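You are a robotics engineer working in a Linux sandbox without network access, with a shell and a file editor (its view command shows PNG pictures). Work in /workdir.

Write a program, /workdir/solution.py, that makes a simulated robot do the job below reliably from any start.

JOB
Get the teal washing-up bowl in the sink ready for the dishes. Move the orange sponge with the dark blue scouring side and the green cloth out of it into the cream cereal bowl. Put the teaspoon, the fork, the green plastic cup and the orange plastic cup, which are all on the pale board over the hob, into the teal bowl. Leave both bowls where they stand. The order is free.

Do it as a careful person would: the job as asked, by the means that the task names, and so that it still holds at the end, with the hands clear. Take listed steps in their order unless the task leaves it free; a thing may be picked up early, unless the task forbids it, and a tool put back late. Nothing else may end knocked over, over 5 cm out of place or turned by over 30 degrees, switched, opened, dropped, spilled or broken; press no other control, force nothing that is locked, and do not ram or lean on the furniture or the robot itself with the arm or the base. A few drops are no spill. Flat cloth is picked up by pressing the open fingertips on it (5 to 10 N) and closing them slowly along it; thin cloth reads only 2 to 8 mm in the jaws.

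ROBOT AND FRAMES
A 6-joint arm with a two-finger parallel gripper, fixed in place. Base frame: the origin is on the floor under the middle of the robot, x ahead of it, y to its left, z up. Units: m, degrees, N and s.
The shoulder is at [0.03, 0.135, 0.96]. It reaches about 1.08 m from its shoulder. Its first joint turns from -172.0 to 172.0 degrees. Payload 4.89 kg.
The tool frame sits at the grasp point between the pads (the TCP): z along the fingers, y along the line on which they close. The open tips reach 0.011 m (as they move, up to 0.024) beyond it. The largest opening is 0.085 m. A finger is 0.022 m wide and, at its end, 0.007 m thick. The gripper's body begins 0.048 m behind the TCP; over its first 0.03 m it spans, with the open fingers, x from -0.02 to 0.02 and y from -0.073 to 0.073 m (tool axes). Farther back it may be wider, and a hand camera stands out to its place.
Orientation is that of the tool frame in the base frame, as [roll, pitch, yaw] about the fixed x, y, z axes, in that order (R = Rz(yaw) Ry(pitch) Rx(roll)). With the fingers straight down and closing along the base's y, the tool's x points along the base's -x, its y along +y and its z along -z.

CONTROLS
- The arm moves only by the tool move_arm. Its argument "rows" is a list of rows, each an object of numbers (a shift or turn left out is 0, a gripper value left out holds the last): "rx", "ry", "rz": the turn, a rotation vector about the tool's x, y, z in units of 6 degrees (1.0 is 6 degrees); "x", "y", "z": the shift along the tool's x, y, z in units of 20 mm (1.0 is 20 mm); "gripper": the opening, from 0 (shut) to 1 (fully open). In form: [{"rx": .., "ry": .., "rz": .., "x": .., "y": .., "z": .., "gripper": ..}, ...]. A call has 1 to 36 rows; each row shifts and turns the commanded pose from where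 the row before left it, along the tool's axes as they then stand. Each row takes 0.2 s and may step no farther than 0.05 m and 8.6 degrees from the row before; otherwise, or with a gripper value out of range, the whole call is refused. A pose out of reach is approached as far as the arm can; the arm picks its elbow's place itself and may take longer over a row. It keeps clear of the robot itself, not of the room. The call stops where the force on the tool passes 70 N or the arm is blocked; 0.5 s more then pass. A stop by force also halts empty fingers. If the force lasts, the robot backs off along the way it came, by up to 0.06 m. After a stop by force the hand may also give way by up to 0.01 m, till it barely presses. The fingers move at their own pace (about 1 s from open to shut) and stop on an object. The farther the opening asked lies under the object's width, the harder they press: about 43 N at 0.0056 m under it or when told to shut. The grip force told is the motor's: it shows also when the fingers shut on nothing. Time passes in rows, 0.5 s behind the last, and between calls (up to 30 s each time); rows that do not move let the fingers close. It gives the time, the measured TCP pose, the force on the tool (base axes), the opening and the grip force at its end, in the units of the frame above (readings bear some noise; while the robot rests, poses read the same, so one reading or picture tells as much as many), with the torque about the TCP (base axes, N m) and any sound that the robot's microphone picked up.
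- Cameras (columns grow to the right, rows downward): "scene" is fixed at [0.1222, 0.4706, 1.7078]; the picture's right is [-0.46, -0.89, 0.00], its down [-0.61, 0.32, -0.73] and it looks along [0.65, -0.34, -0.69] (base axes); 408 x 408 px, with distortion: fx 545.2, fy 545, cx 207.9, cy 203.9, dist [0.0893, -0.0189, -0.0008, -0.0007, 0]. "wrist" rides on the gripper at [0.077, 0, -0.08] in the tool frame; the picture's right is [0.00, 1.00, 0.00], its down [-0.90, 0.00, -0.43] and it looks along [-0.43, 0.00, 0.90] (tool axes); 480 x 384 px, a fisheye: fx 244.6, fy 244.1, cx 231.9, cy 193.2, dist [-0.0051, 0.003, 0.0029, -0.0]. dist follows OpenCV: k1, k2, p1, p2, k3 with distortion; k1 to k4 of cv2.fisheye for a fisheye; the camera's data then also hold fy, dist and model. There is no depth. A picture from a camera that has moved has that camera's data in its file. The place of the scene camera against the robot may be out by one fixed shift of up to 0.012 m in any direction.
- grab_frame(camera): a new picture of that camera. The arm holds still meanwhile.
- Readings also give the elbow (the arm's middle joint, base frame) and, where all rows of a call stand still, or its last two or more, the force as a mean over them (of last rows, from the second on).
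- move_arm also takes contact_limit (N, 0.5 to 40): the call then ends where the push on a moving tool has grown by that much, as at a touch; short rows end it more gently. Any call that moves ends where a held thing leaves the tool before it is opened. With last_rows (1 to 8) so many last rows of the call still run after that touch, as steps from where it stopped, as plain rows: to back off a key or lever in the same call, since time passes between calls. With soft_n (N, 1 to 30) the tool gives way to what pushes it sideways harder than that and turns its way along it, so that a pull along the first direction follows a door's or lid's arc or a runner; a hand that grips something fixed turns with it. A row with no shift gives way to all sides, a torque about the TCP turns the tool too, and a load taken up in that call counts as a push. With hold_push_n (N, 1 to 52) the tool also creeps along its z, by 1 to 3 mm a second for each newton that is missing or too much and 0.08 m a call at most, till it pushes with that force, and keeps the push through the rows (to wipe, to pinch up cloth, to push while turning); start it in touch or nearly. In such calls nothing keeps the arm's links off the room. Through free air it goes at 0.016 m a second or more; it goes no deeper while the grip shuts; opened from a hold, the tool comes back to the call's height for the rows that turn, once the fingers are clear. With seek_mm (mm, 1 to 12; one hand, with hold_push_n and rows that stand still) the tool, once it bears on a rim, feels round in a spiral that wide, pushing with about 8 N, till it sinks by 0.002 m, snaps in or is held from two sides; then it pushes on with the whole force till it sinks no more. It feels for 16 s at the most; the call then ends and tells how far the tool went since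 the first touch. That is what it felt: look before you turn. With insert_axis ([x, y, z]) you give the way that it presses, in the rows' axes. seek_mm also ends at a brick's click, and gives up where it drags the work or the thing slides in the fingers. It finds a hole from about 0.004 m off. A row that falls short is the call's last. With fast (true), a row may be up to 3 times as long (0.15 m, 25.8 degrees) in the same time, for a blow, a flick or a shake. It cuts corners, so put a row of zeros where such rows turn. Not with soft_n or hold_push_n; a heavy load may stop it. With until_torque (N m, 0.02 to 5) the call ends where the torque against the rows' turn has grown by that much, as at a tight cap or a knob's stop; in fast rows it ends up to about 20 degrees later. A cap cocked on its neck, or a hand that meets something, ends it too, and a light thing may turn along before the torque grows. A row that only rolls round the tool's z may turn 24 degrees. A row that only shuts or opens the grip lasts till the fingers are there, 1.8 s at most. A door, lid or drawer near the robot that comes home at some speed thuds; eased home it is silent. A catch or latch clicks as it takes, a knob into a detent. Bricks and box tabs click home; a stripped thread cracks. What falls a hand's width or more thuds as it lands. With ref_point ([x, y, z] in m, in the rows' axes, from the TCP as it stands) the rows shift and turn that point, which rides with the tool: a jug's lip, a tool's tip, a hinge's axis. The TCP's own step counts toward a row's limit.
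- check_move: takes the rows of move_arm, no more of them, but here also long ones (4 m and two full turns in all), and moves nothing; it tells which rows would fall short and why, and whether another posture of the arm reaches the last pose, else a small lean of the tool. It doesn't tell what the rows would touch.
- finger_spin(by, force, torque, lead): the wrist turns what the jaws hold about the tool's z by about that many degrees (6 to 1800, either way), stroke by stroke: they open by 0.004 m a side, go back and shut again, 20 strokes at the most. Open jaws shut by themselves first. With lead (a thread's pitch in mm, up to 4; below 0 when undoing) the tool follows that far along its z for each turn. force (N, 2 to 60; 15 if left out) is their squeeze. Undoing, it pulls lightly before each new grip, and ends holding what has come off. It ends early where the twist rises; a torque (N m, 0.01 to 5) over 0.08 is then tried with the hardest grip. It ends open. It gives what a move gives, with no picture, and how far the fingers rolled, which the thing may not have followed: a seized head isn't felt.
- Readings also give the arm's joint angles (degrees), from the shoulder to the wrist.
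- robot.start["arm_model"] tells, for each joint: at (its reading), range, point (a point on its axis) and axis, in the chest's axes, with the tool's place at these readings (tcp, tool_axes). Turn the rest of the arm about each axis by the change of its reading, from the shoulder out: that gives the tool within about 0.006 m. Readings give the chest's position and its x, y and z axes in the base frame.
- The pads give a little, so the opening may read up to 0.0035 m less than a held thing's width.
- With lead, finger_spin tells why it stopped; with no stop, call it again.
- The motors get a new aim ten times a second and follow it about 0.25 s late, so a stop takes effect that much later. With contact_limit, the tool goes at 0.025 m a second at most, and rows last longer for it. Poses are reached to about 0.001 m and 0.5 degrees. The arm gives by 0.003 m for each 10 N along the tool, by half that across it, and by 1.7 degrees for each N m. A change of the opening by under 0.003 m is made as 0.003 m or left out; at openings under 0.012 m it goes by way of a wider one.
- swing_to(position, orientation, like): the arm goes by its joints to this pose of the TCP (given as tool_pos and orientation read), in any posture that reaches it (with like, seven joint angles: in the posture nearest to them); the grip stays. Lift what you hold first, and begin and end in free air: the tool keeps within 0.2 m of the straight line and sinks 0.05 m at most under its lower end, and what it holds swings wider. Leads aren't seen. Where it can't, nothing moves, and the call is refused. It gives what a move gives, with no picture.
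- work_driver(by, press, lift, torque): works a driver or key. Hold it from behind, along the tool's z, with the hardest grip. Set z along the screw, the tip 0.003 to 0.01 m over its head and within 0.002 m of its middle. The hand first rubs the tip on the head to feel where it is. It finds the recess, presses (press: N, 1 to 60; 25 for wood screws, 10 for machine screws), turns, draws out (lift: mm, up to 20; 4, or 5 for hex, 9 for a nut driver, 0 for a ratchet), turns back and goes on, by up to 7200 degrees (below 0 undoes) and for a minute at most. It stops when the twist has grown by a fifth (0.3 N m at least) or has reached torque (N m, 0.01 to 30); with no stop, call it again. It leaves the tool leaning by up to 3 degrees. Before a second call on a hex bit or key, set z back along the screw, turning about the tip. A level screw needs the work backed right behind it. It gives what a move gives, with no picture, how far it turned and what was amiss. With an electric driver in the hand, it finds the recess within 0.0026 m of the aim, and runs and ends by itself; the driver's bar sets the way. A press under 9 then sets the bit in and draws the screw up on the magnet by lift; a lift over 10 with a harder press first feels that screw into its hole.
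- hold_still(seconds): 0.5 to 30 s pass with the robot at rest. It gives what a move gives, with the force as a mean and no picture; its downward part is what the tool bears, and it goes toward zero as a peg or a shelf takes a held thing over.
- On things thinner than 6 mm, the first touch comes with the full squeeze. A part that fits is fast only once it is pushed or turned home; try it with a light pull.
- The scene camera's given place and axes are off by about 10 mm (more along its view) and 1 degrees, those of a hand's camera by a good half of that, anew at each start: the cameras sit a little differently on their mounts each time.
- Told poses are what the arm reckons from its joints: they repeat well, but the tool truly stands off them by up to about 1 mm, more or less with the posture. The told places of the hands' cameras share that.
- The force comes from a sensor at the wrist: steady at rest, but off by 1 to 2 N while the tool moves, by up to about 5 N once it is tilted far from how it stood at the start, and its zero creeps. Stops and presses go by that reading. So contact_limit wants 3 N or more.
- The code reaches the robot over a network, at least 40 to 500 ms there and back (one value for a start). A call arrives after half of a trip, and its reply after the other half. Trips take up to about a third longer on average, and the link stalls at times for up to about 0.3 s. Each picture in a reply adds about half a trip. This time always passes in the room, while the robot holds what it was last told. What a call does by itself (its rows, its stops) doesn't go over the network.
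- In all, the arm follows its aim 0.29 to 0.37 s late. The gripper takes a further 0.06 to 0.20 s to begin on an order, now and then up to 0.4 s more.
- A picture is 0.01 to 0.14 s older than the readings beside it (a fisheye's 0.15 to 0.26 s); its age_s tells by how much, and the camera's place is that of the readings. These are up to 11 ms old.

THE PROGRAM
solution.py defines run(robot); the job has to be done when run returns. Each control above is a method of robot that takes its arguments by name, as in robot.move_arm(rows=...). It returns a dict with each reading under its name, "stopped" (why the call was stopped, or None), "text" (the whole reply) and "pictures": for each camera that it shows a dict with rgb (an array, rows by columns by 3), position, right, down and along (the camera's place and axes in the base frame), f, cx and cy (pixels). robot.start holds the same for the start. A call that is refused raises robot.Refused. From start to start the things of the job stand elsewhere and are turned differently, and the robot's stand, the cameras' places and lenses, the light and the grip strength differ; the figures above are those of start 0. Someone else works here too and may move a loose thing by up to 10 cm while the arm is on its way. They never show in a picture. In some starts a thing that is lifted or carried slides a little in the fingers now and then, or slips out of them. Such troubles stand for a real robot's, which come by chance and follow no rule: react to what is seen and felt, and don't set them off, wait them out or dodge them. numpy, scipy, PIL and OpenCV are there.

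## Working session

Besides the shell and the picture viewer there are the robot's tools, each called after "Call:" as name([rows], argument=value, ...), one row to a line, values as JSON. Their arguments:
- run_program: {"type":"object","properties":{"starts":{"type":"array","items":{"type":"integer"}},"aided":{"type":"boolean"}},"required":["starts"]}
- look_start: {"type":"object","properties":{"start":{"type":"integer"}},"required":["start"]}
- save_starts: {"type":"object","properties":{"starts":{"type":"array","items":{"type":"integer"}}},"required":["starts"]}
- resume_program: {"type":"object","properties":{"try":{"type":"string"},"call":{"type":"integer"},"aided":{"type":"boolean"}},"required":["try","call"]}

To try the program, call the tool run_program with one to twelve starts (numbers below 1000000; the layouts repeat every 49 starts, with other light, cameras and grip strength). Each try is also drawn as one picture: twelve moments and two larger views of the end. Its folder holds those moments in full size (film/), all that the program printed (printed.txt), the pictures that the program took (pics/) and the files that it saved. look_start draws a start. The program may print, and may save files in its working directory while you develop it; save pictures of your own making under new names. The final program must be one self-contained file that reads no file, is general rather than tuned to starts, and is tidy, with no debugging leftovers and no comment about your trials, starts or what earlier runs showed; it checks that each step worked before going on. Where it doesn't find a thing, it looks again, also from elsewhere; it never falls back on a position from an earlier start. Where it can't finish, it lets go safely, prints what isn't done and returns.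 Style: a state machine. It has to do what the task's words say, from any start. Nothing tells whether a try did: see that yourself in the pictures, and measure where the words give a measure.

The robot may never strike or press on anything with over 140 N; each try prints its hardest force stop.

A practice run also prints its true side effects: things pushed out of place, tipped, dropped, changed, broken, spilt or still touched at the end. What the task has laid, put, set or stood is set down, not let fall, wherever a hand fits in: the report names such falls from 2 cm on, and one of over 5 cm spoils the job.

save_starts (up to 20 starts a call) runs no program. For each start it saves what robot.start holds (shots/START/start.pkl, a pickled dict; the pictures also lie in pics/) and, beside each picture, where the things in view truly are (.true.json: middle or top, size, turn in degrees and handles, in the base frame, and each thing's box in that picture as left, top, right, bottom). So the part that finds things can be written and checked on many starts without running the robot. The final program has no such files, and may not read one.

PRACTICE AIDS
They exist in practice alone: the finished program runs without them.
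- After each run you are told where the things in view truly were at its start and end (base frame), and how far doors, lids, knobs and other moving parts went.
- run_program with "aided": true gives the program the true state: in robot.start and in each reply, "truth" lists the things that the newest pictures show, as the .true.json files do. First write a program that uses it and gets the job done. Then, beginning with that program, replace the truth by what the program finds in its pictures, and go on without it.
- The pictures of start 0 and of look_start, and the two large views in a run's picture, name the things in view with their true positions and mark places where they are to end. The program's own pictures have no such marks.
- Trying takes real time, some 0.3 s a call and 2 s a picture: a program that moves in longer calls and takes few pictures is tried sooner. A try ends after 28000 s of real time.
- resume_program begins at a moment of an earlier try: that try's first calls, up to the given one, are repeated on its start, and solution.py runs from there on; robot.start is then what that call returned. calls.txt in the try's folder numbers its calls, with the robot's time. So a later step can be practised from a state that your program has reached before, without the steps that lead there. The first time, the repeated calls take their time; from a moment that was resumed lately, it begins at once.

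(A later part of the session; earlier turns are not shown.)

View /workdir/viz/z.png

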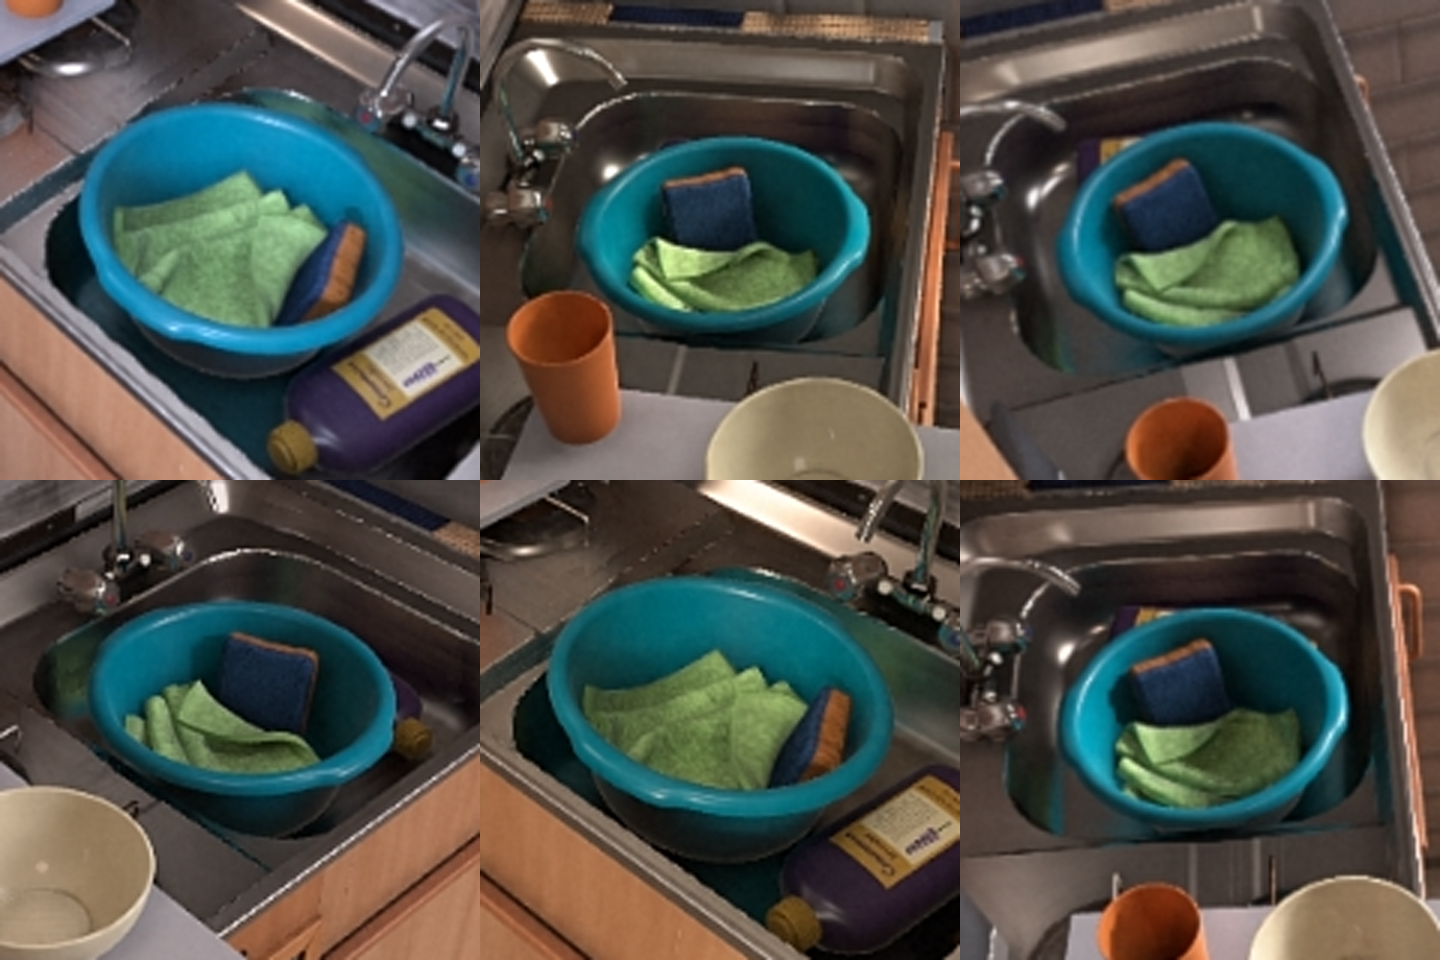

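```bash
cd /workdir; cat > dev/kin.py <<'E'
import numpy as np, math
from scipy.spatial.transform import Rotation
UP=np.array([0,0,1.])
def unit(v):
    v=np.asarray(v,float); return v/np.linalg.norm(v)
class Arm:
    def __init__(s,start):
        m=start['arm_model']; P=np.array(m['point'])+np.array(start['chest position']); A=np.array(m['axis'])
        tcp=np.array(m['tcp'])+np.array(start['chest position'])
        s.range=np.array(m['range']); s.base=np.array([P[0][0],P[0][1],P[1][2]])
        t=unit(A[1]); flat=lambda v:v-t*(v@t)
        s.l1=np.linalg.norm(flat(P[3]-P[1])); s.l2=np.linalg.norm(flat(P[4]-P[3]))
        s.side=(P[5]-s.base)@t; u=-unit(A[5]); z=unit(A[6])
        s.neck=(P[6]-P[4])@u; s.hand=(tcp-P[5])@z
    def ik(s,p,R):
        z=R[:,2]; w2=p-s.hand*z-s.base
        rho=math.hypot(w2[0],w2[1])
        q1=math.atan2(w2[1],w2[0])-math.asin(s.side/rho)
        er=np.array([math.cos(q1),math.sin(q1),0]); et=np.array([-er[1],er[0],0])
        u=unit(np.cross(z,et)); w1=w2-s.neck*u
        r,h=w1@er,w1[2]; d=math.hypot(r,h)
        c=(d*d-s.l1**2-s.l2**2)/(2*s.l1*s.l2)
        q4=math.acos(np.clip(c,-1,1)); q2=math.atan2(r,h)-math.atan2(s.l2*math.sin(q4),s.l1+s.l2*math.cos(q4))
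        phi=math.atan2(-u[2],u@er); q5=q2+q4-phi
        q6=math.acos(z@et)
        x0=-u; y0=np.cross(z,x0); q7=math.atan2(R[:,0]@y0,R[:,0]@x0)
        return np.degrees([q1,q2,0,q4,q5,q6,q7]),d
if __name__=='__main__':
    import pickle,json
    for s in range(49):
        d=pickle.load(open(f'shots/{s}/start.pkl','rb')); a=Arm(d)
        R=Rotation.from_euler('xyz',d['orientation'],degrees=True).as_matrix()
        q,_=a.ik(np.array(d['tool_pos']),R)
        if s<4: print(a.__dict__ if s==0 else '',q.round(1),d['joint angles'])
        out=[]
        for x in sorted(json.load(open(f'shots/{s}/pics/000_scene.true.json'))['things'],key=lambda x:x['name']):
            if x['name'] in('hob cover board','washing-up bowl'):continue
            p=np.array(x['centre'])+[0,0,{'plastic cup':.03,'scouring sponge':.03,'cereal bowl':.15}.get(x['name'],.015)]
            az=math.atan2(p[1],p[0]-.06)-0.15
            for t in range(0,70,2):
                R=Rotation.from_euler('xyz',[180,0,180],degrees=True).as_matrix()
                R=Rotation.from_euler('yz',[-t,math.degrees(az)],degrees=True).as_matrix()@R
                if a.ik(p,R)[1]<0.808:break
            out.append(f"{x['name'][-6:]}:{t}")
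        print(s,*out)
E
python dev/kin.py
```

```text
{'range': array([[-170.,  170.],
       [ -95.,  112.],
       [   0.,    0.],
       [   2.,  164.],
       [ -66.,  273.],
       [-170.,  170.],
       [-175.,  175.]]), 'base': array([6.01e-02, 1.00e-04, 9.60e-01]), 'l1': np.float64(0.42500902041794675), 'l2': np.float64(0.39201403371852955), 'side': np.float64(0.13401332428327184), 'neck': np.float64(0.09997808129666158), 'hand': np.float64(0.24210848057625506)} [ 12.3 -22.3   0.   93.6  71.3  89.9  12.2] [12.4, -22.3, 0.0, 93.6, 71.3, 89.9, 12.3]
0 l bowl:0 fork:0  cloth:0 ic cup:0 ic cup:0 sponge:0 aspoon:0
 [-39.8 -20.3   0.   83.4  63.2  90.1 -39.8] [-39.9, -20.4, 0.0, 83.5, 63.2, 90.0, -39.9]
1 l bowl:0 fork:0  cloth:0 ic cup:0 ic cup:8 sponge:0 aspoon:0
 [36.6 -8.7  0.  84.5 75.9 90.  36.6] [36.6, -8.7, 0.0, 84.5, 75.9, 90.0, 36.6]
2 l bowl:0 fork:0  cloth:0 ic cup:0 ic cup:0 sponge:0 aspoon:0
 [-57.4  -6.7   0.   80.   73.3  90.  -57.4] [-57.4, -6.7, 0.0, 80.0, 73.3, 90.0, -57.4]
3 l bowl:0 fork:0  cloth:0 ic cup:6 ic cup:18 sponge:0 aspoon:0
4 l bowl:0 fork:0  cloth:0 ic cup:0 ic cup:0 sponge:0 aspoon:0
5 l bowl:0 fork:0  cloth:0 ic cup:0 ic cup:8 sponge:0 aspoon:0
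6 l bowl:0 fork:0  cloth:0 ic cup:8 ic cup:24 sponge:6 aspoon:4
7 l bowl:0 fork:0  cloth:0 ic cup:2 ic cup:24 sponge:0 aspoon:0
8 l bowl:0 fork:0  cloth:0 ic cup:0 ic cup:8 sponge:0 aspoon:0
9 l bowl:0 fork:0  cloth:0 ic cup:0 ic cup:12 sponge:0 aspoon:0
10 l bowl:0 fork:0  cloth:0 ic cup:0 ic cup:6 sponge:0 aspoon:0
11 l bowl:0 fork:0  cloth:0 ic cup:6 ic cup:40 sponge:0 aspoon:0
12 l bowl:0 fork:0  cloth:0 ic cup:2 ic cup:18 sponge:0 aspoon:0
13 l bowl:0 fork:0  cloth:0 ic cup:0 ic cup:0 sponge:0 aspoon:0
14 l bowl:0 fork:0  cloth:0 ic cup:20 ic cup:22 sponge:0 aspoon:16
15 l bowl:0 fork:0  cloth:0 ic cup:0 ic cup:10 sponge:0 aspoon:0
16 l bowl:0 fork:0  cloth:0 ic cup:12 ic cup:18 sponge:6 aspoon:0
17 l bowl:0 fork:4  cloth:0 ic cup:18 ic cup:28 sponge:0 aspoon:0
18 l bowl:0 fork:0  cloth:0 ic cup:10 ic cup:28 sponge:2 aspoon:0
19 l bowl:0 fork:0  cloth:0 ic cup:0 ic cup:8 sponge:0 aspoon:0
20 l bowl:0 fork:0  cloth:0 ic cup:0 ic cup:14 sponge:0 aspoon:0
21 l bowl:0 fork:0  cloth:0 ic cup:0 ic cup:0 sponge:0 aspoon:0
22 l bowl:0 fork:12  cloth:0 ic cup:2 ic cup:4 sponge:0 aspoon:0
23 l bowl:0 fork:0  cloth:0 ic cup:0 ic cup:8 sponge:0 aspoon:0
24 l bowl:0 fork:0  cloth:0 ic cup:0 ic cup:4 sponge:0 aspoon:0
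25 l bowl:0 fork:0  cloth:0 ic cup:0 ic cup:8 sponge:0 aspoon:0
26 l bowl:0 fork:0  cloth:0 ic cup:0 ic cup:10 sponge:0 aspoon:0
27 l bowl:0 fork:0  cloth:0 ic cup:0 ic cup:2 sponge:0 aspoon:0
28 l bowl:0 fork:0  cloth:0 ic cup:0 ic cup:2 sponge:0 aspoon:0
29 l bowl:0 fork:0  cloth:0 ic cup:2 ic cup:18 sponge:0 aspoon:0
30 l bowl:0 fork:0  cloth:0 ic cup:2 ic cup:16 sponge:0 aspoon:0
31 l bowl:0 fork:0  cloth:0 ic cup:2 ic cup:22 sponge:0 aspoon:0
32 l bowl:0 fork:0  cloth:0 ic cup:0 ic cup:0 sponge:0 aspoon:0
33 l bowl:0 fork:0  cloth:0 ic cup:0 ic cup:0 sponge:0 aspoon:0
34 l bowl:0 fork:0  cloth:0 ic cup:0 ic cup:10 sponge:0 aspoon:0
35 l bowl:0 fork:0  cloth:0 ic cup:6 ic cup:28 sponge:6 aspoon:0
36 l bowl:0 fork:0  cloth:0 ic cup:0 ic cup:8 sponge:0 aspoon:0
37 l bowl:0 fork:0  cloth:0 ic cup:12 ic cup:32 sponge:0 aspoon:0
38 l bowl:0 fork:0  cloth:0 ic cup:0 ic cup:0 sponge:0 aspoon:0
39 l bowl:0 fork:0  cloth:0 ic cup:0 ic cup:0 sponge:0 aspoon:0
40 l bowl:0 fork:0  cloth:0 ic cup:0 ic cup:0 sponge:0 aspoon:0
41 l bowl:0 fork:0  cloth:0 ic cup:6 ic cup:24 sponge:0 aspoon:0
42 l bowl:0 fork:0  cloth:0 ic cup:0 ic cup:14 sponge:6 aspoon:0
43 l bowl:0 fork:0  cloth:0 ic cup:4 ic cup:14 sponge:6 aspoon:0
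44 l bowl:0 fork:0  cloth:0 ic cup:14 ic cup:26 sponge:2 aspoon:0
45 l bowl:0 fork:0  cloth:0 ic cup:0 ic cup:8 sponge:0 aspoon:0
46 l bowl:0 fork:0  cloth:0 ic cup:0 ic cup:8 sponge:0 aspoon:0
47 l bowl:0 fork:0  cloth:0 ic cup:0 ic cup:20 sponge:0 aspoon:0
48 l bowl:0 fork:0  cloth:0 ic cup:10 ic cup:24 sponge:2 aspoon:0
```

```bash
cd /workdir; cat > dev/base.py <<'E'
import pickle, json
DOWN=np.diag([-1.,1,-1])
def rot(v): return Rotation.from_rotvec(v).as_matrix()
def orient(spin,lean=0.,toward=0.):
    """spin: yaw of hand (deg); lean deg toward azimuth"""
    a=math.radians(toward)
    return rot(np.array([math.sin(a),-math.cos(a),0])*math.radians(lean))@rot(UP*math.radians(spin))@DOWN
class H:
    def __init__(s,robot):
        s.r=robot; s.arm=Arm(robot.start); s.n=0; s.take(robot.start); s.g=1.0
    def take(s,rep):
        s.rep=rep; s.p=np.array(rep['tool_pos']); s.R=Rotation.from_euler('xyz',rep['orientation'],degrees=True).as_matrix(); return rep
    def rows(s,p,R,step=.04,n=None):
        rv=Rotation.from_matrix(s.R.T@R).as_rotvec()
        n=n or max(1,math.ceil(np.linalg.norm(p-s.p)/step),math.ceil(np.degrees(np.linalg.norm(rv))/8))
        out=[];Rc=s.R
        for i in range(n):
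            d=Rc.T@(p-s.p)/n/.02; r=np.degrees(rv)/n/6
            out.append(dict(x=d[0],y=d[1],z=d[2],rx=r[0],ry=r[1],rz=r[2],gripper=s.g)); Rc=Rc@rot(rv/n)
        return [{k:float(v) for k,v in r.items()} for r in out]
    def go(s,p,R=None,step=.04,g=None,**kw):
        if g is not None: s.g=g
        p=np.array(p,float); R=s.R if R is None else R
        rep=s.take(s.r.move_arm(rows=s.rows(p,R,step),**kw))
        print('go t%.1f'%rep['t'],p.round(4),'err',((s.p-p)*1e3).round(1),'%.2f'%np.degrees(np.linalg.norm(Rotation.from_matrix(s.R.T@R).as_rotvec())),rep['joint angles'],'F',rep['ft_force'],'w',rep['width'],rep['grasp_force'],rep['stopped'],list(rep.get('pictures',{})))
        return rep
    def grip(s,g,n=1,**kw):
        s.g=g
        rep=s.take(s.r.move_arm(rows=[dict(gripper=g)]*n,**kw)); print('grip',g,'t',rep['t'],s.p,'F',rep['ft_force'],'w',rep['width'],rep['grasp_force'],rep['stopped']); return rep
    def pic(s,cam='wrist'):
        rep=s.r.grab_frame(camera=cam); s.n+=1
        d=dict(rep['pictures'][cam]); d.update(tp=s.p,tR=s.R,truth=rep.get('truth'),width=s.rep['width'])
        pickle.dump(d,open(f'f{s.n:02d}_{cam}.pkl','wb')); return rep
    def truth(s):
        t=s.r.start['truth']
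        return t
E
cat > dev/mk.sh <<'E'
#!/bin/bash
# build an experiment into solution.py
cd /workdir; (sed '/^if __name__/,$d' dev/kin.py; cat dev/base.py; cat $1) > solution.py
E
chmod +x dev/mk.sh
cat > dev/e1.py <<'E'
def run(robot):
    h=H(robot); print(str(robot.start['truth'])[:300])
    h.go([.5,.2,1.22],orient(-80)); print(h.rep['text']); print(h.rep.keys())
    h.go([.6,.28,1.18],orient(-150,20,15)); r=h.pic(); print(r.keys(),r['text']); h.pic('scene')
    h.go([.7,.28,1.12],orient(-150,25,15)); h.pic();h.pic('scene')
    h.go([.7,.05,1.12],orient(-160,25,0),g=0); h.pic()
    h.go([.76,-.16,1.05],orient(-170,25,-15),g=1); h.pic();h.pic('scene')
    h.go([.8,-.16,.95],orient(-170,10,-15)); h.pic();h.pic('scene')
    h.go([.78,-.16,1.05],orient(-90,0,-15)); h.pic();h.pic('scene')
    h.go([.78,-.16,1.0],orient(0,0,-15)); h.pic();h.pic('scene')
E
dev/mk.sh dev/e1.py
```

```text
(no output)
```

Call:
run_program(starts=[4], aided=true)

```text
start 4: the program ran to its end; ended at 20 s after 21 calls; force stops 0; side effects: none; picture: runs/005_start4/film.png
truly, at the start (base frame, m): scouring sponge middle [0.845, -0.229, 0.819]; cereal bowl middle [0.682, 0.187, 0.946], turned -51.0 degrees; microfibre cloth middle [0.824, -0.138, 0.792], its own corners [[0.768, -0.074, 0.842], [0.739, -0.21, 0.805], [0.875, -0.146, 0.812], [0.897, -0.11, 0.824]], 41% lying open; teaspoon middle [0.711, 0.346, 0.919], turned 158.0 degrees; washing-up bowl middle [0.816, -0.16, 0.824], turned -87.0 degrees; fork middle [0.69, 0.42, 0.923], turned 0.0 degrees; plastic cup middle [0.874, 0.111, 0.962], turned 174.0 degrees; plastic cup middle [0.87, 0.305, 0.962], turned 151.0 degrees
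truly, at the end (base frame, m): scouring sponge middle [0.845, -0.229, 0.819]; cereal bowl middle [0.682, 0.187, 0.946], turned -51.0 degrees; microfibre cloth middle [0.824, -0.138, 0.792], its own corners [[0.768, -0.074, 0.842], [0.739, -0.21, 0.805], [0.875, -0.146, 0.812], [0.897, -0.11, 0.824]], 41% lying open; teaspoon middle [0.711, 0.346, 0.919], turned 158.0 degrees; washing-up bowl middle [0.816, -0.16, 0.824], turned -87.0 degrees; fork middle [0.69, 0.42, 0.923], turned 0.0 degrees; plastic cup middle [0.874, 0.111, 0.962], turned 174.0 degrees; plastic cup middle [0.87, 0.305, 0.962], turned 151.0 degrees; tap spout middle [0.99, -0.216, 0.982], turned to 0.0 degrees (shut 0.0, open 90.0); bottle cap middle [0.722, -0.295, 0.795], turned 80.0 degrees; hot tap middle [1.001, -0.167, 0.876], turned to 0.0 degrees (shut 0.0, open 120.0); washing-up liquid bottle middle [0.821, -0.313, 0.795], turned 80.0 degrees; cold tap middle [1.001, -0.269, 0.877], turned to 0.0 degrees (shut 0.0, open 120.0); spout hinge middle [1.023, -0.217, 0.879], turned to 0.0 degrees (shut 0.0, open 88.0); folding leaf middle [1.079, 0.0, 1.091], turned to -0.0 degrees (shut 0.0, open 165.0); worktop lid middle [1.115, -0.003, 1.049], turned to 97.0 degrees (shut 0.0, open 97.0)
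truly, parts that move: flame guard turns from 0 (shut) to 94 (open) degrees: 94 at the start, 94 to 94 on the way, 94 at the end; sink plug's pull ring turns from 0 (shut) to 180 (open) degrees: -0 at the start, -0 to -0 on the way, -0 at the end; folding leaf turns from 0 (shut) to 165 (open) degrees: -0 at the start, -0 to -0 on the way, -0 at the end; tap spout turns from 0 (shut) to 90 (open) degrees: 0 at the start, 0 to 0 on the way, 0 at the end; worktop lid turns from 0 (shut) to 97 (open) degrees: 97 at the start, 97 to 97 on the way, 97 at the end; hot tap turns from 0 (shut) to 120 (open) degrees: 0 at the start, 0 to 0 on the way, 0 at the end; cold tap turns from 0 (shut) to 120 (open) degrees: 0 at the start, 0 to 0 on the way, 0 at the end; spout hinge turns from 0 (shut) to 88 (open) degrees: 0 at the start, 0 to 0 on the way, 0 at the end
[{'name': 'scouring sponge', 'centre': [0.845, -0.229, 0.819], 'corners': [[0.891, -0.234, 0.855], [0.872, -0.193, 0.783], [0.8, -0.223, 0.781], [0.818, -0.266, 0.854]], 'top_z': 0.863}, {'name': 'cereal bowl', 'centre': [0.682, 0.187, 0.946], 'size': [0.15, 0.148, 0.068], 'yaw': -51.0, 'tilt': 0, '
go t2.9 [0.5  0.2  1.22] err [ 0.   0.3 -0.5] 0.25 [8.4, -2.6, 0.0, 81.2, 78.4, 90.1, 88.5] F [-0.2, -0.5, 0.9] w 0.0851 0.1 None []
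t: 2.9
tool_pos: [0.5, 0.2003, 1.2195]
orientation: [-179.8, 0.1, 99.9]
ft_force: [-0.2, -0.5, 0.9]
torque: [0.06, -0.04, 0.01]
width: 0.0851
grasp_force: 0.1
joint angles: [8.4, -2.6, 0.0, 81.2, 78.4, 90.1, 88.5]
elbow: [0.0401, 0.004, 1.3848]
joints allow a turn about the tool's z of: [80.0, -260.0]
chest position: [-0.0, -0.0001, 0.96]
chest axes: [[1.0, 0.0001, 0.0], [-0.0001, 1.0, 0.0], [0.0, 0.0, 1.0]]
dict_keys(['stopped', 'text', 't', 'tool_pos', 'orientation', 'ft_force', 'torque', 'width', 'grasp_force', 'joint angles', 'elbow', "joints allow a turn about the tool's z of", 'chest position', 'chest axes', 'truth', 'pictures'])
go t5.7 [0.6  0.28 1.18] err [-0.6  0.   0.4] 0.32 [14.5, 3.2, 0.0, 88.3, 111.5, 89.5, 164.4] F [-1.4, -0.1, 0.5] w 0.0851 0.1 None []
dict_keys(['stopped', 'text', 'taken', 'truth', 'pictures']) taken
go t7.3 [0.7  0.28 1.12] err [ 0.  -1.2  0.2] 0.26 [12.1, 14.5, 0.0, 86.4, 125.8, 89.0, 162.6] F [-1.6, -0.2, 0.4] w 0.0851 0.0 None []
go t9.5 [0.7  0.05 1.12] err [ 1.3 -0.1  0.6] 0.32 [-9.1, 6.8, 0.0, 95.6, 127.2, 86.0, 151.5] F [-0.9, -0.1, -0.1] w 0.0 27.8 None []
go t11.9 [ 0.76 -0.16  1.05] err [-0.3  0.2 -0.1] 0.35 [-25.1, 19.4, 0.0, 90.5, 134.6, 85.6, 146.1] F [-1.0, -0.1, 0.5] w 0.0851 0.2 None []
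go t13.5 [ 0.8  -0.16  0.95] err [ 0.   0.4 -0.4] 0.25 [-22.8, 34.0, 0.0, 77.2, 121.3, 88.8, 147.4] F [-0.9, -1.0, 0.4] w 0.0851 0.1 None []
go t16.7 [ 0.78 -0.16  1.05] err [ 0.2 -0.2  0.6] 0.14 [-23.0, 33.4, 0.0, 59.8, 93.2, 90.1, 66.9] F [-0.3, -0.2, -0.1] w 0.0851 0.0 None []
go t20.1 [ 0.78 -0.16  1.  ] err [ 0.4 -0.3  0.5] 0.28 [-23.1, 34.4, 0.0, 65.7, 99.9, 89.8, -23.3] F [-0.4, -0.1, 0.6] w 0.0851 0.0 None []
```

```bash
cd /workdir; ls runs/005_start4 runs/005_start4/*/ | tr '\n' ' '; cat > dev/show.py <<'E'
import pickle,cv2,numpy as np,sys,glob
# show.py run pattern cols scale
fs=sorted(glob.glob(sys.argv[1])); cols=int(sys.argv[2]); sc=float(sys.argv[3])
if len(sys.argv)>4: fs=[fs[int(i)] for i in sys.argv[4].split(',')]
ims=[]
for f in fs:
    im=pickle.load(open(f,'rb'))['rgb'][:,:,::-1] if f.endswith('pkl') else cv2.imread(f)
    im=cv2.resize(np.ascontiguousarray(im),None,fx=sc,fy=sc,interpolation=cv2.INTER_CUBIC if sc>1 else cv2.INTER_AREA)
    cv2.putText(im,f.split('/')[-1][:-4],(3,14),0,0.5,(0,255,255),1); ims.append(im)
H=max(i.shape[0] for i in ims);W=max(i.shape[1] for i in ims)
ims=[cv2.copyMakeBorder(i,0,H-i.shape[0],0,W-i.shape[1],0) for i in ims]
while len(ims)%cols: ims.append(ims[0]*0)
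cv2.imwrite('viz/s.png',np.vstack([np.hstack(ims[i:i+cols]) for i in range(0,len(ims),cols)]))
E
python dev/show.py 'runs/005_start4/*wrist.pkl' 3 1.1; cp viz/s.png viz/s1.png;  python dev/show.py 'runs/005_start4/*scene.pkl' 3 1
```

```text
runs/005_start4: calls.txt f01_wrist.pkl f02_scene.pkl f03_wrist.pkl f04_scene.pkl f05_wrist.pkl f06_wrist.pkl f07_scene.pkl f08_wrist.pkl f09_scene.pkl f10_wrist.pkl f11_scene.pkl f12_wrist.pkl f13_scene.pkl film film.png pics printed.txt solution.py  runs/005_start4/film/: 00_0s.png 01_6s.png 02_6s.png 03_6s.png 04_8s.png 05_12s.png 06_12s.png 07_14s.png 08_17s.png 09_20s.png 10_20s.png 11_20s.png  runs/005_start4/pics/: 000_scene.json 000_scene.png 000_wrist.json 000_wrist.png 004_wrist.json 004_wrist.png 005_scene.json 005_scene.png 007_wrist.json 007_wrist.png 008_scene.json 008_scene.png 010_wrist.json 010_wrist.png 012_wrist.json 012_wrist.png 013_scene.json 013_scene.png 015_wrist.json 015_wrist.png 016_scene.json 016_scene.png 018_wrist.json 018_wrist.png 019_scene.json 019_scene.png 021_wrist.json 021_wrist.png 022_scene.json 022_scene.png 
```

View /workdir/viz/s1.png

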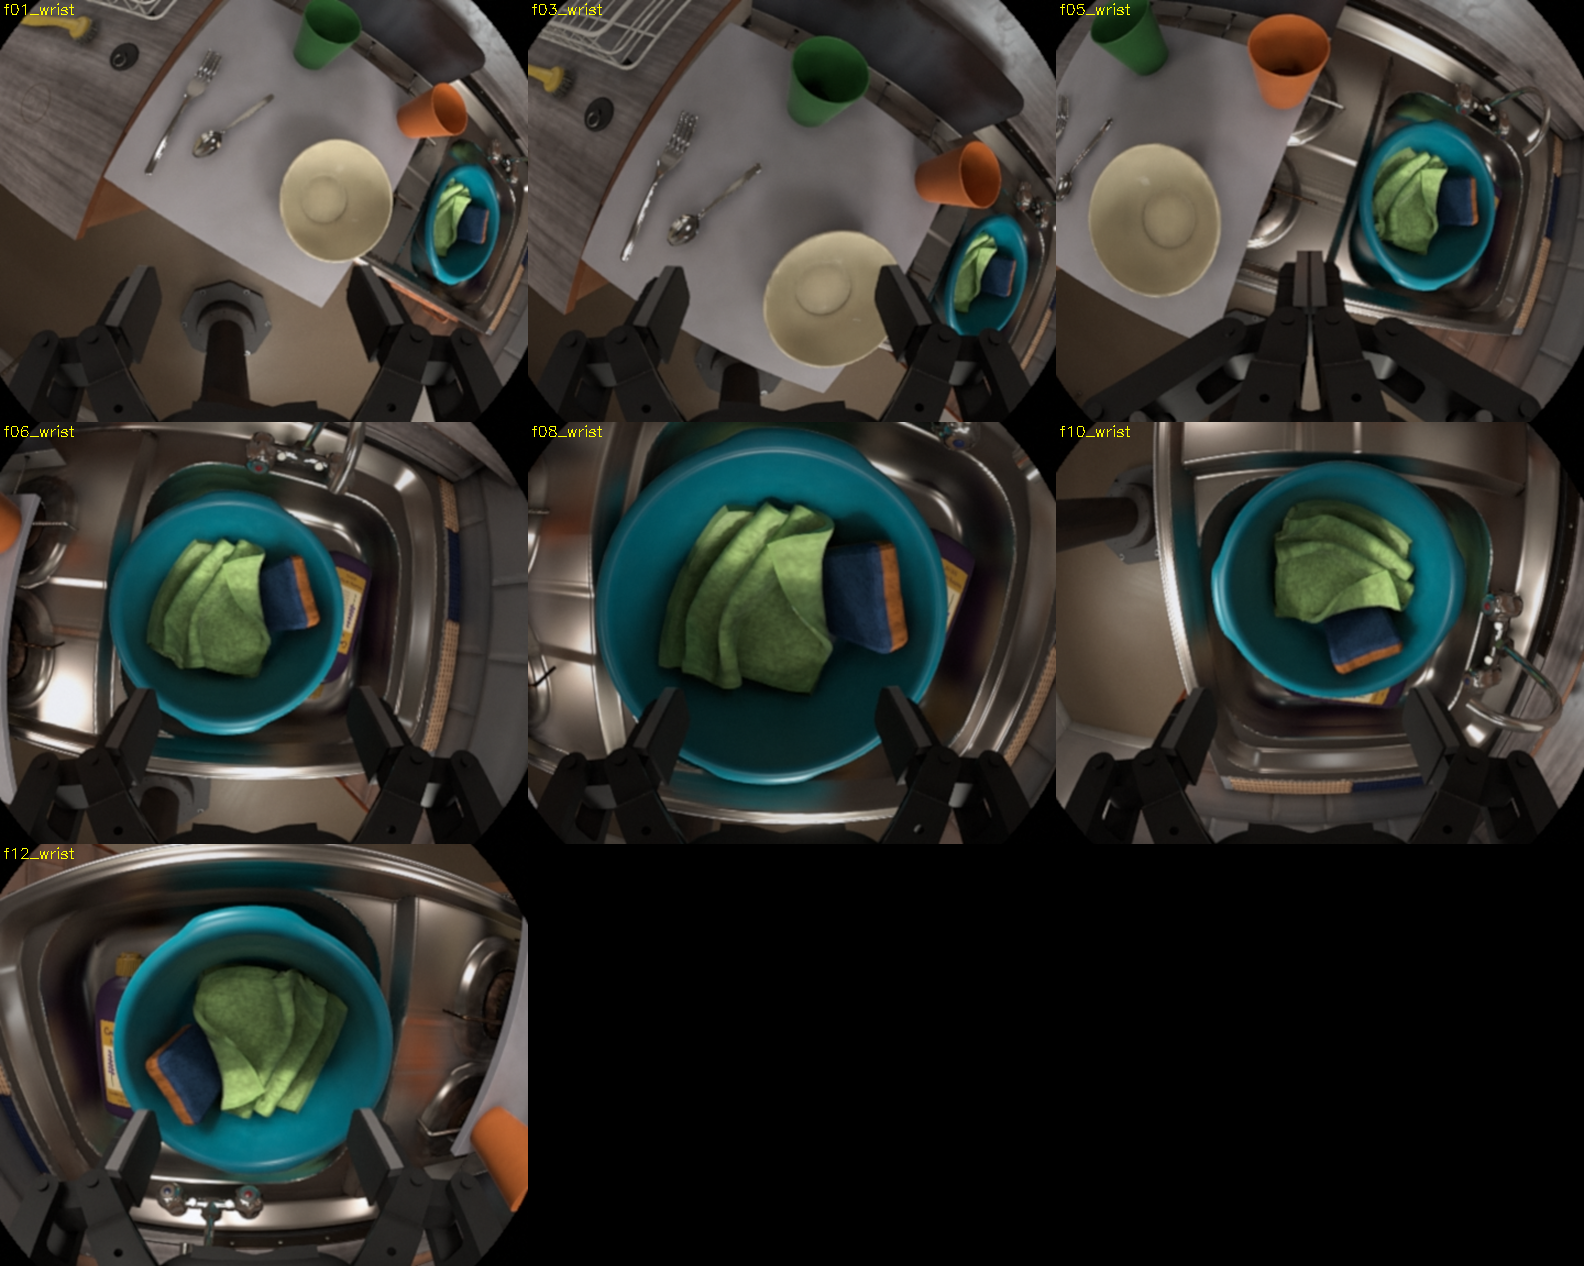

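View /workdir/viz/s.png

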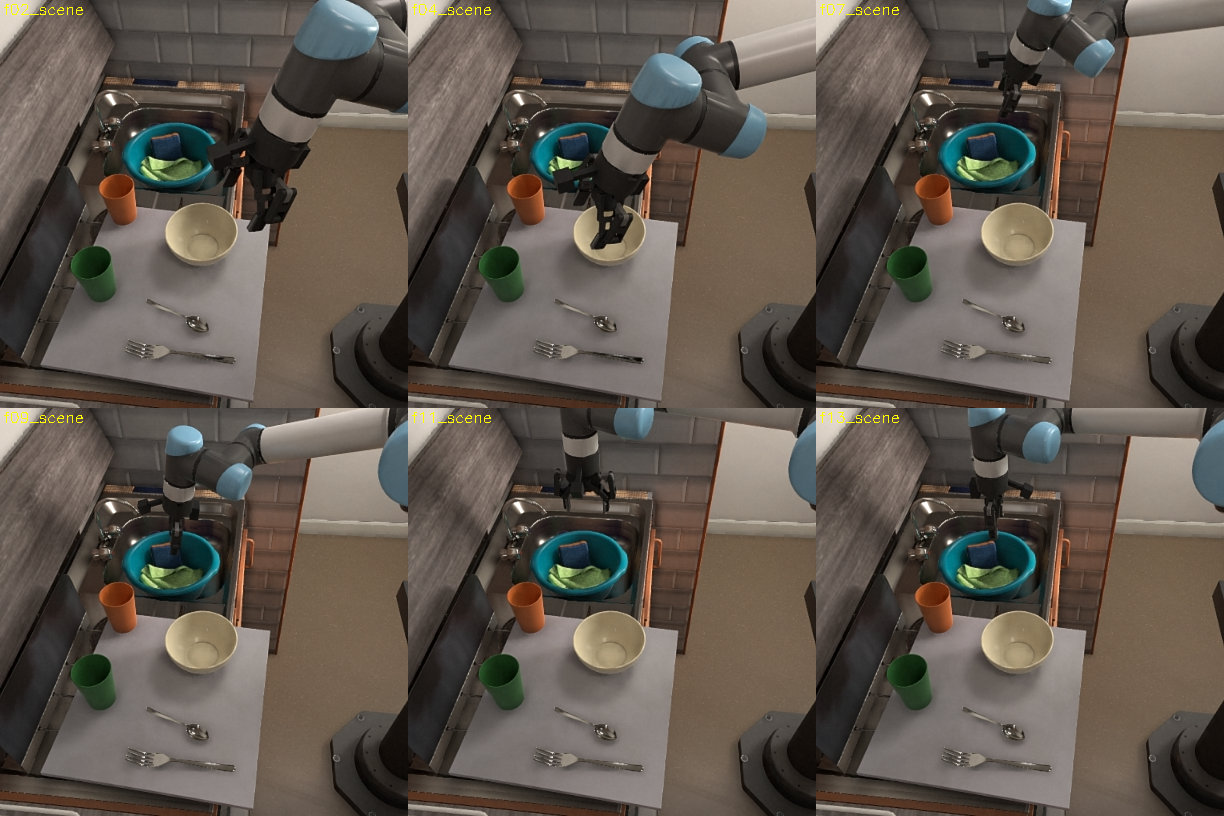

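```bash
cd /workdir; cat >> dev/base.py <<'E'
    def T(s,name,rep=None,k=0):
        t=[x for x in (rep or s.r.start)['truth'] if x['name']==name]
        return sorted(t,key=lambda x:x['centre'][1])[k] if t else None
E
cat > dev/e2.py <<'E'
def run(robot):
    h=H(robot)
    c=np.array(h.T('microfibre cloth')['centre']); b=np.array(h.T('cereal bowl')['centre'])
    h.go([.55,.0,1.2],orient(-80))
    R=orient(-172,8,-10)
    h.go([c[0]-.03,c[1],1.05],R,g=.7)
    h.go([c[0]-.005,c[1]-.005,.86],R)
    h.go([c[0]-.005,c[1]-.005,.77],R,contact_limit=4)
    h.pic()
    h.grip(.7,3,hold_push_n=7)
    rep=h.take(robot.move_arm(rows=[dict(gripper=float(g)) for g in np.linspace(.65,0,12)],hold_push_n=7)); h.g=0; print(rep['text'])
    h.grip(0,3)
    h.pic()
    h.go(h.p+[0,0,.1],step=.02); print(h.pic()['truth']); h.pic('scene')
    h.go([h.p[0]-.04,h.p[1],1.16],step=.02); print(h.T('microfibre cloth',h.pic())); h.pic('scene')
    R=orient(-150,0,0)
    h.go([b[0],b[1],1.16],R,step=.02); print(h.T('microfibre cloth',h.pic())); h.pic('scene')
    h.go([b[0],b[1],1.06],R,step=.01); print(h.T('microfibre cloth',h.pic())); h.pic('scene')
    h.go([b[0],b[1],.97],R,step=.01,contact_limit=5); print(h.T('microfibre cloth',h.pic())); h.pic('scene')
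    h.grip(.5,3)
    h.go([b[0]-.03,b[1],1.1],orient(-150,20,10),step=.02); print(h.T('microfibre cloth',h.pic())); h.pic('scene')
    h.go([.78,-.16,1.05],orient(-170,20,-10),g=1); print(h.T('scouring sponge',h.pic()))
E
dev/mk.sh dev/e2.py
```

```text
(no output)
```

Call:
run_program(starts=[4], aided=true)

```text
start 4: the program ran to its end; ended at 50 s after 30 calls; force stops 0; side effects: none; picture: runs/006_start4/film.png
truly, at the start (base frame, m): scouring sponge middle [0.845, -0.229, 0.819]; cereal bowl middle [0.682, 0.187, 0.946], turned -51.0 degrees; microfibre cloth middle [0.824, -0.138, 0.792], its own corners [[0.768, -0.074, 0.842], [0.739, -0.21, 0.805], [0.875, -0.146, 0.812], [0.897, -0.11, 0.824]], 41% lying open; teaspoon middle [0.711, 0.346, 0.919], turned 158.0 degrees; washing-up bowl middle [0.816, -0.16, 0.824], turned -87.0 degrees; fork middle [0.69, 0.42, 0.923], turned 0.0 degrees; plastic cup middle [0.874, 0.111, 0.962], turned 174.0 degrees; plastic cup middle [0.87, 0.305, 0.962], turned 151.0 degrees
truly, at the end (base frame, m): scouring sponge middle [0.845, -0.23, 0.819]; cereal bowl middle [0.682, 0.187, 0.946], turned -51.0 degrees; microfibre cloth middle [0.681, 0.194, 0.956], its own corners [[0.655, 0.199, 0.923], [0.652, 0.133, 0.963], [0.719, 0.136, 0.966], [0.699, 0.195, 0.922]], 24% lying open; teaspoon middle [0.711, 0.346, 0.919], turned 158.0 degrees; washing-up bowl middle [0.816, -0.161, 0.824], turned -87.0 degrees; fork middle [0.69, 0.42, 0.923], turned 0.0 degrees; plastic cup middle [0.874, 0.111, 0.962], turned 174.0 degrees; plastic cup middle [0.87, 0.305, 0.962], turned 151.0 degrees; tap spout middle [0.99, -0.216, 0.982], turned to 0.0 degrees (shut 0.0, open 90.0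); hot tap middle [1.001, -0.167, 0.876], turned to 0.0 degrees (shut 0.0, open 120.0); bottle cap middle [0.722, -0.295, 0.795], turned 80.0 degrees; cold tap middle [1.001, -0.269, 0.877], turned to 0.0 degrees (shut 0.0, open 120.0); spout hinge middle [1.023, -0.217, 0.879], turned to 0.0 degrees (shut 0.0, open 88.0); washing-up liquid bottle middle [0.821, -0.313, 0.795], turned 80.0 degrees; folding leaf middle [1.079, 0.0, 1.091], turned to -0.0 degrees (shut 0.0, open 165.0); worktop lid middle [1.115, -0.003, 1.049], turned to 97.0 degrees (shut 0.0, open 97.0)
truly, parts that move: tap spout turns from 0 (shut) to 90 (open) degrees: 0 at the start, 0 to 0 on the way, 0 at the end; hot tap turns from 0 (shut) to 120 (open) degrees: 0 at the start, 0 to 0 on the way, 0 at the end; spout hinge turns from 0 (shut) to 88 (open) degrees: 0 at the start, 0 to 0 on the way, 0 at the end; cold tap turns from 0 (shut) to 120 (open) degrees: 0 at the start, 0 to 0 on the way, 0 at the end; folding leaf turns from 0 (shut) to 165 (open) degrees: -0 at the start, -0 to -0 on the way, -0 at the end; worktop lid turns from 0 (shut) to 97 (open) degrees: 97 at the start, 97 to 97 on the way, 97 at the end; front ring knob turns from 0 (shut) to 150 (open) degrees: 0 at the start, 0 to 0 on the way, 0 at the end; flame guard turns from 0 (shut) to 94 (open) degrees: 94 at the start, 94 to 94 on the way, 94 at the end
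'microfibre cloth', 'centre': [0.785, -0.146, 1.102], 'corners': [[0.868, -0.119, 1.117], [0.711, -0.122, 1.09], [0.701, -0.163, 1.135], [0.844, -0.204, 1.115]], 'top_z': 1.163, 'own_corners': [[0.758, -0.152, 1.009], [0.707, -0.165, 1.04], [0.828, -0.195, 1.033], [0.825, -0.115, 1.043]], 'lies_open': 0.19}
go t34.2 [0.682 0.187 1.16 ] err [1.7 0.3 0. ] 0.17 [4.8, 20.3, 0.0, 63.4, 83.8, 90.1, 155.0] F [-0.3, -0.7, 0.2] w 0.0072 13.5 None []
{'name': 'microfibre cloth', 'centre': [0.684, 0.188, 1.091], 'corners': [[0.772, 0.17, 1.111], [0.731, 0.254, 1.092], [0.613, 0.188, 1.078], [0.625, 0.125, 1.062]], 'top_z': 1.164, 'own_corners': [[0.63, 0.179, 0.992], [0.627, 0.125, 1.048], [0.754, 0.167, 1.031], [0.688, 0.254, 1.009]], 'lies_open': 0.21}
go t37.4 [0.682 0.187 1.06 ] err [-0.6  0.6 -0.5] 0.10 [4.9, 20.2, 0.0, 78.2, 98.5, 90.0, 155.0] F [-0.5, -0.3, 0.3] w 0.0072 13.0 None []
{'name': 'microfibre cloth', 'centre': [0.681, 0.188, 0.994], 'corners': [[0.762, 0.163, 1.009], [0.737, 0.248, 0.997], [0.608, 0.204, 1.003], [0.637, 0.134, 0.983]], 'top_z': 1.064, 'own_corners': [[0.654, 0.203, 0.925], [0.649, 0.128, 0.978], [0.746, 0.179, 0.975], [0.696, 0.205, 0.922]], 'lies_open': 0.23}
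go t42.0 [0.682 0.187 0.97 ] err [-0.3 -0.4  1. ] 0.14 [4.8, 23.3, 0.0, 87.3, 110.6, 90.0, 154.9] F [-0.2, -0.4, 1.7] w 0.0072 13.0 None []
{'name': 'microfibre cloth', 'centre': [0.683, 0.194, 0.952], 'corners': [[0.75, 0.166, 0.984], [0.725, 0.24, 0.987], [0.625, 0.223, 0.98], [0.655, 0.131, 0.963]], 'top_z': 1.008, 'own_corners': [[0.655, 0.199, 0.922], [0.655, 0.131, 0.963], [0.72, 0.136, 0.966], [0.699, 0.194, 0.921]], 'lies_open': 0.23}
grip 0.5 t 44.2 [0.6817 0.1865 0.9707] F [-0.3, -0.4, 0.7] w 0.0425 0.1 None
go t46.4 [0.652 0.187 1.1  ] err [0.6 0.2 0.3] 0.24 [4.4, 6.4, 0.0, 96.7, 123.0, 88.3, 154.7] F [-1.5, -0.3, -0.6] w 0.0425 0.0 None []
{'name': 'microfibre cloth', 'centre': [0.681, 0.194, 0.956], 'corners': [[0.753, 0.164, 0.985], [0.734, 0.243, 0.992], [0.623, 0.222, 0.981], [0.652, 0.133, 0.963]], 'top_z': 1.007, 'own_corners': [[0.655, 0.199, 0.923], [0.652, 0.133, 0.963], [0.719, 0.136, 0.966], [0.699, 0.195, 0.922]], 'lies_open': 0.24}
go t49.4 [ 0.78 -0.16  1.05] err [ 0.8  0.  -1.9] 0.30 [-24.6, 23.7, 0.0, 82.0, 124.8, 84.9, 146.0] F [-0.6, -0.2, 0.4] w 0.0851 0.1 None []
{'name': 'scouring sponge', 'centre': [0.845, -0.23, 0.819], 'corners': [[0.891, -0.235, 0.855], [0.872, -0.194, 0.783], [0.8, -0.223, 0.781], [0.818, -0.267, 0.853]], 'top_z': 0.863}
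```

```bash
cd /workdir; grep -v "^[\[{]" runs/006_start4/printed.txt | head -24 | cut -c1-200; python dev/show.py 'runs/006_start4/f*.pkl' 5 0.66 0,1,2,3,4,5,7,9,10,11,12,13,14,15,16
```

```text
go t2.9 [0.55 0.   1.2 ] err [-0.1 -0.1  0.3] 0.30 [-15.8, -2.2, 0.0, 83.7, 81.4, 90.2, 64.1] F [-0.4, -0.1, 0.8] w 0.0851 0.1 None []
go t6.1 [ 0.794 -0.138  1.05 ] err [ 0.2  0.5 -0.3] 0.22 [-21.5, 30.0, 0.0, 67.6, 105.5, 88.2, 150.5] F [-0.2, -0.1, 0.6] w 0.0592 0.1 None []
go t7.8 [ 0.819 -0.143  0.86 ] err [0.4 0.  0.5] 0.31 [-21.2, 41.9, 0.0, 77.0, 126.9, 88.2, 150.8] F [-0.5, -0.1, 0.3] w 0.0592 0.1 None []
go t11.2 [ 0.819 -0.143  0.77 ] err [ 0.4  0.1 33.8] 0.41 [-21.1, 46.1, 0.0, 78.9, 133.0, 88.5, 151.4] F [-0.4, -0.4, 2.9] w 0.0592 0.4 stopped in row 3: the force on the tool changed by as much as wa
grip 0.7 t 12.7 [ 0.8195 -0.143   0.8028] F [-0.5, 0.0, 5.5] w 0.0596 0.9 None
t: 22.8
tool_pos: [0.8191, -0.1434, 0.8067]
orientation: [177.4, -7.6, 8.3]
ft_force: [0.3, 0.5, 6.5]
mean force: [-0.46, 0.91, 7.29]
torque: [0.04, -0.06, -0.04]
width: 0.0079
grasp_force: 15.2
joint angles: [-21.1, 45.9, 0.0, 78.8, 132.6, 88.6, 150.9]
elbow: [0.347, -0.1037, 1.256]
joints allow a turn about the tool's z of: [20.0, -320.0]
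chest position: [-0.0001, -0.0001, 0.96]
chest axes: [[1.0, 0.0, 0.0002], [0.0, 1.0, 0.0], [-0.0002, 0.0, 1.0]]
grip 0 t 24.1 [ 0.8189 -0.1435  0.8067] F [0.0, 0.3, 6.4] w 0.0079 15.5 None
go t26.0 [ 0.8189 -0.1435  0.9067] err [-0.3  0.3 -3.4] 0.14 [-21.1, 39.3, 0.0, 74.6, 121.6, 88.7, 150.9] F [-0.9, -0.3, 0.5] w 0.0076 14.2 None []
go t29.6 [ 0.7786 -0.1432  1.16  ] err [-0.8  0.   0.2] 0.00 [-22.3, 27.8, 0.0, 54.7, 90.2, 88.5, 149.7] F [-0.7, -0.5, 0.0] w 0.0076 14.0 None []
go t34.2 [0.682 0.187 1.16 ] err [1.7 0.3 0. ] 0.17 [4.8, 20.3, 0.0, 63.4, 83.8, 90.1, 155.0] F [-0.3, -0.7, 0.2] w 0.0072 13.5 None []
go t37.4 [0.682 0.187 1.06 ] err [-0.6  0.6 -0.5] 0.10 [4.9, 20.2, 0.0, 78.2, 98.5, 90.0, 155.0] F [-0.5, -0.3, 0.3] w 0.0072 13.0 None []
go t42.0 [0.682 0.187 0.97 ] err [-0.3 -0.4  1. ] 0.14 [4.8, 23.3, 0.0, 87.3, 110.6, 90.0, 154.9] F [-0.2, -0.4, 1.7] w 0.0072 13.0 None []Traceback (most recent call last):
  File "/workdir/dev/show.py", line 4, in <module>
    if len(sys.argv)>4: fs=[fs[int(i)] for i in sys.argv[4].split(',')]
                            ~~^^^^^^^^
IndexError: list index out of range
```

View /workdir/viz/s.png

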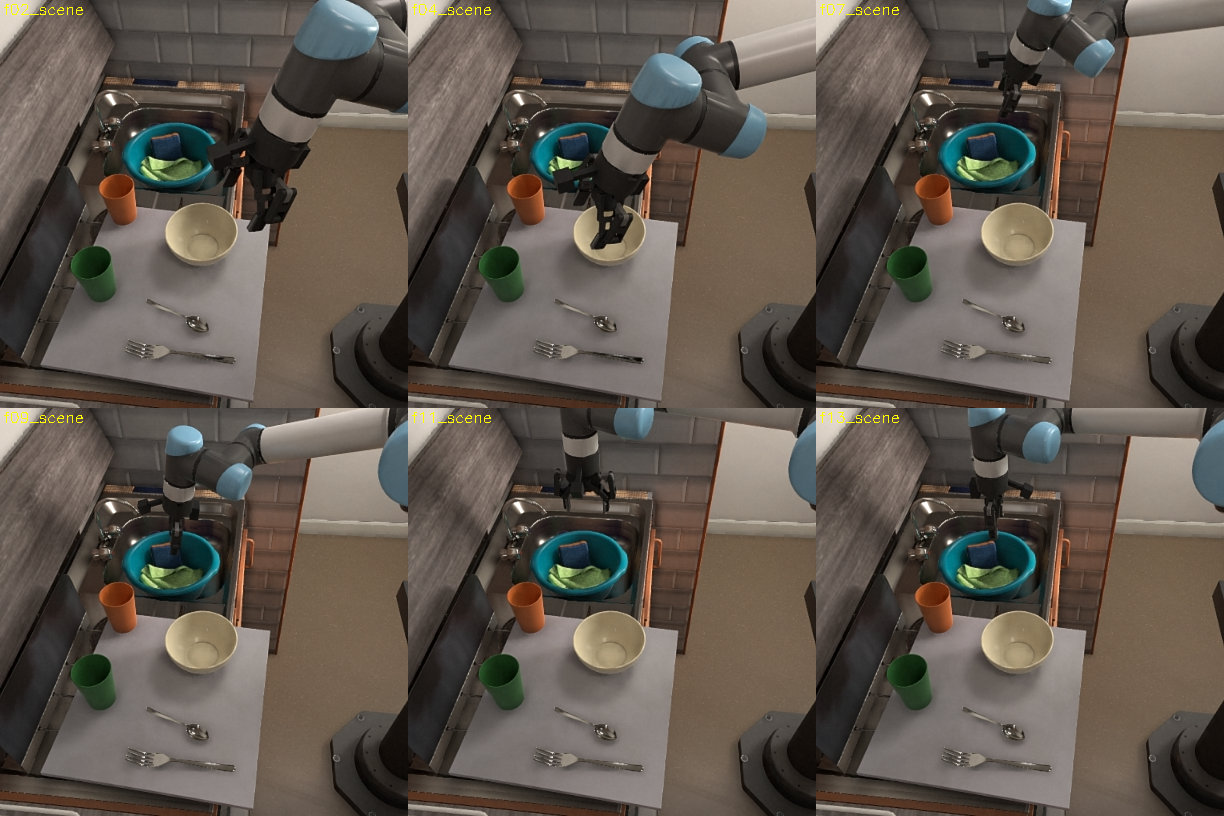

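```bash
cd /workdir; python dev/show.py 'runs/006_start4/f[0-9]*.pkl' 4 0.7 0,1,2,4,5,7,9,11,12,13,14
```

```text
(no output)
```

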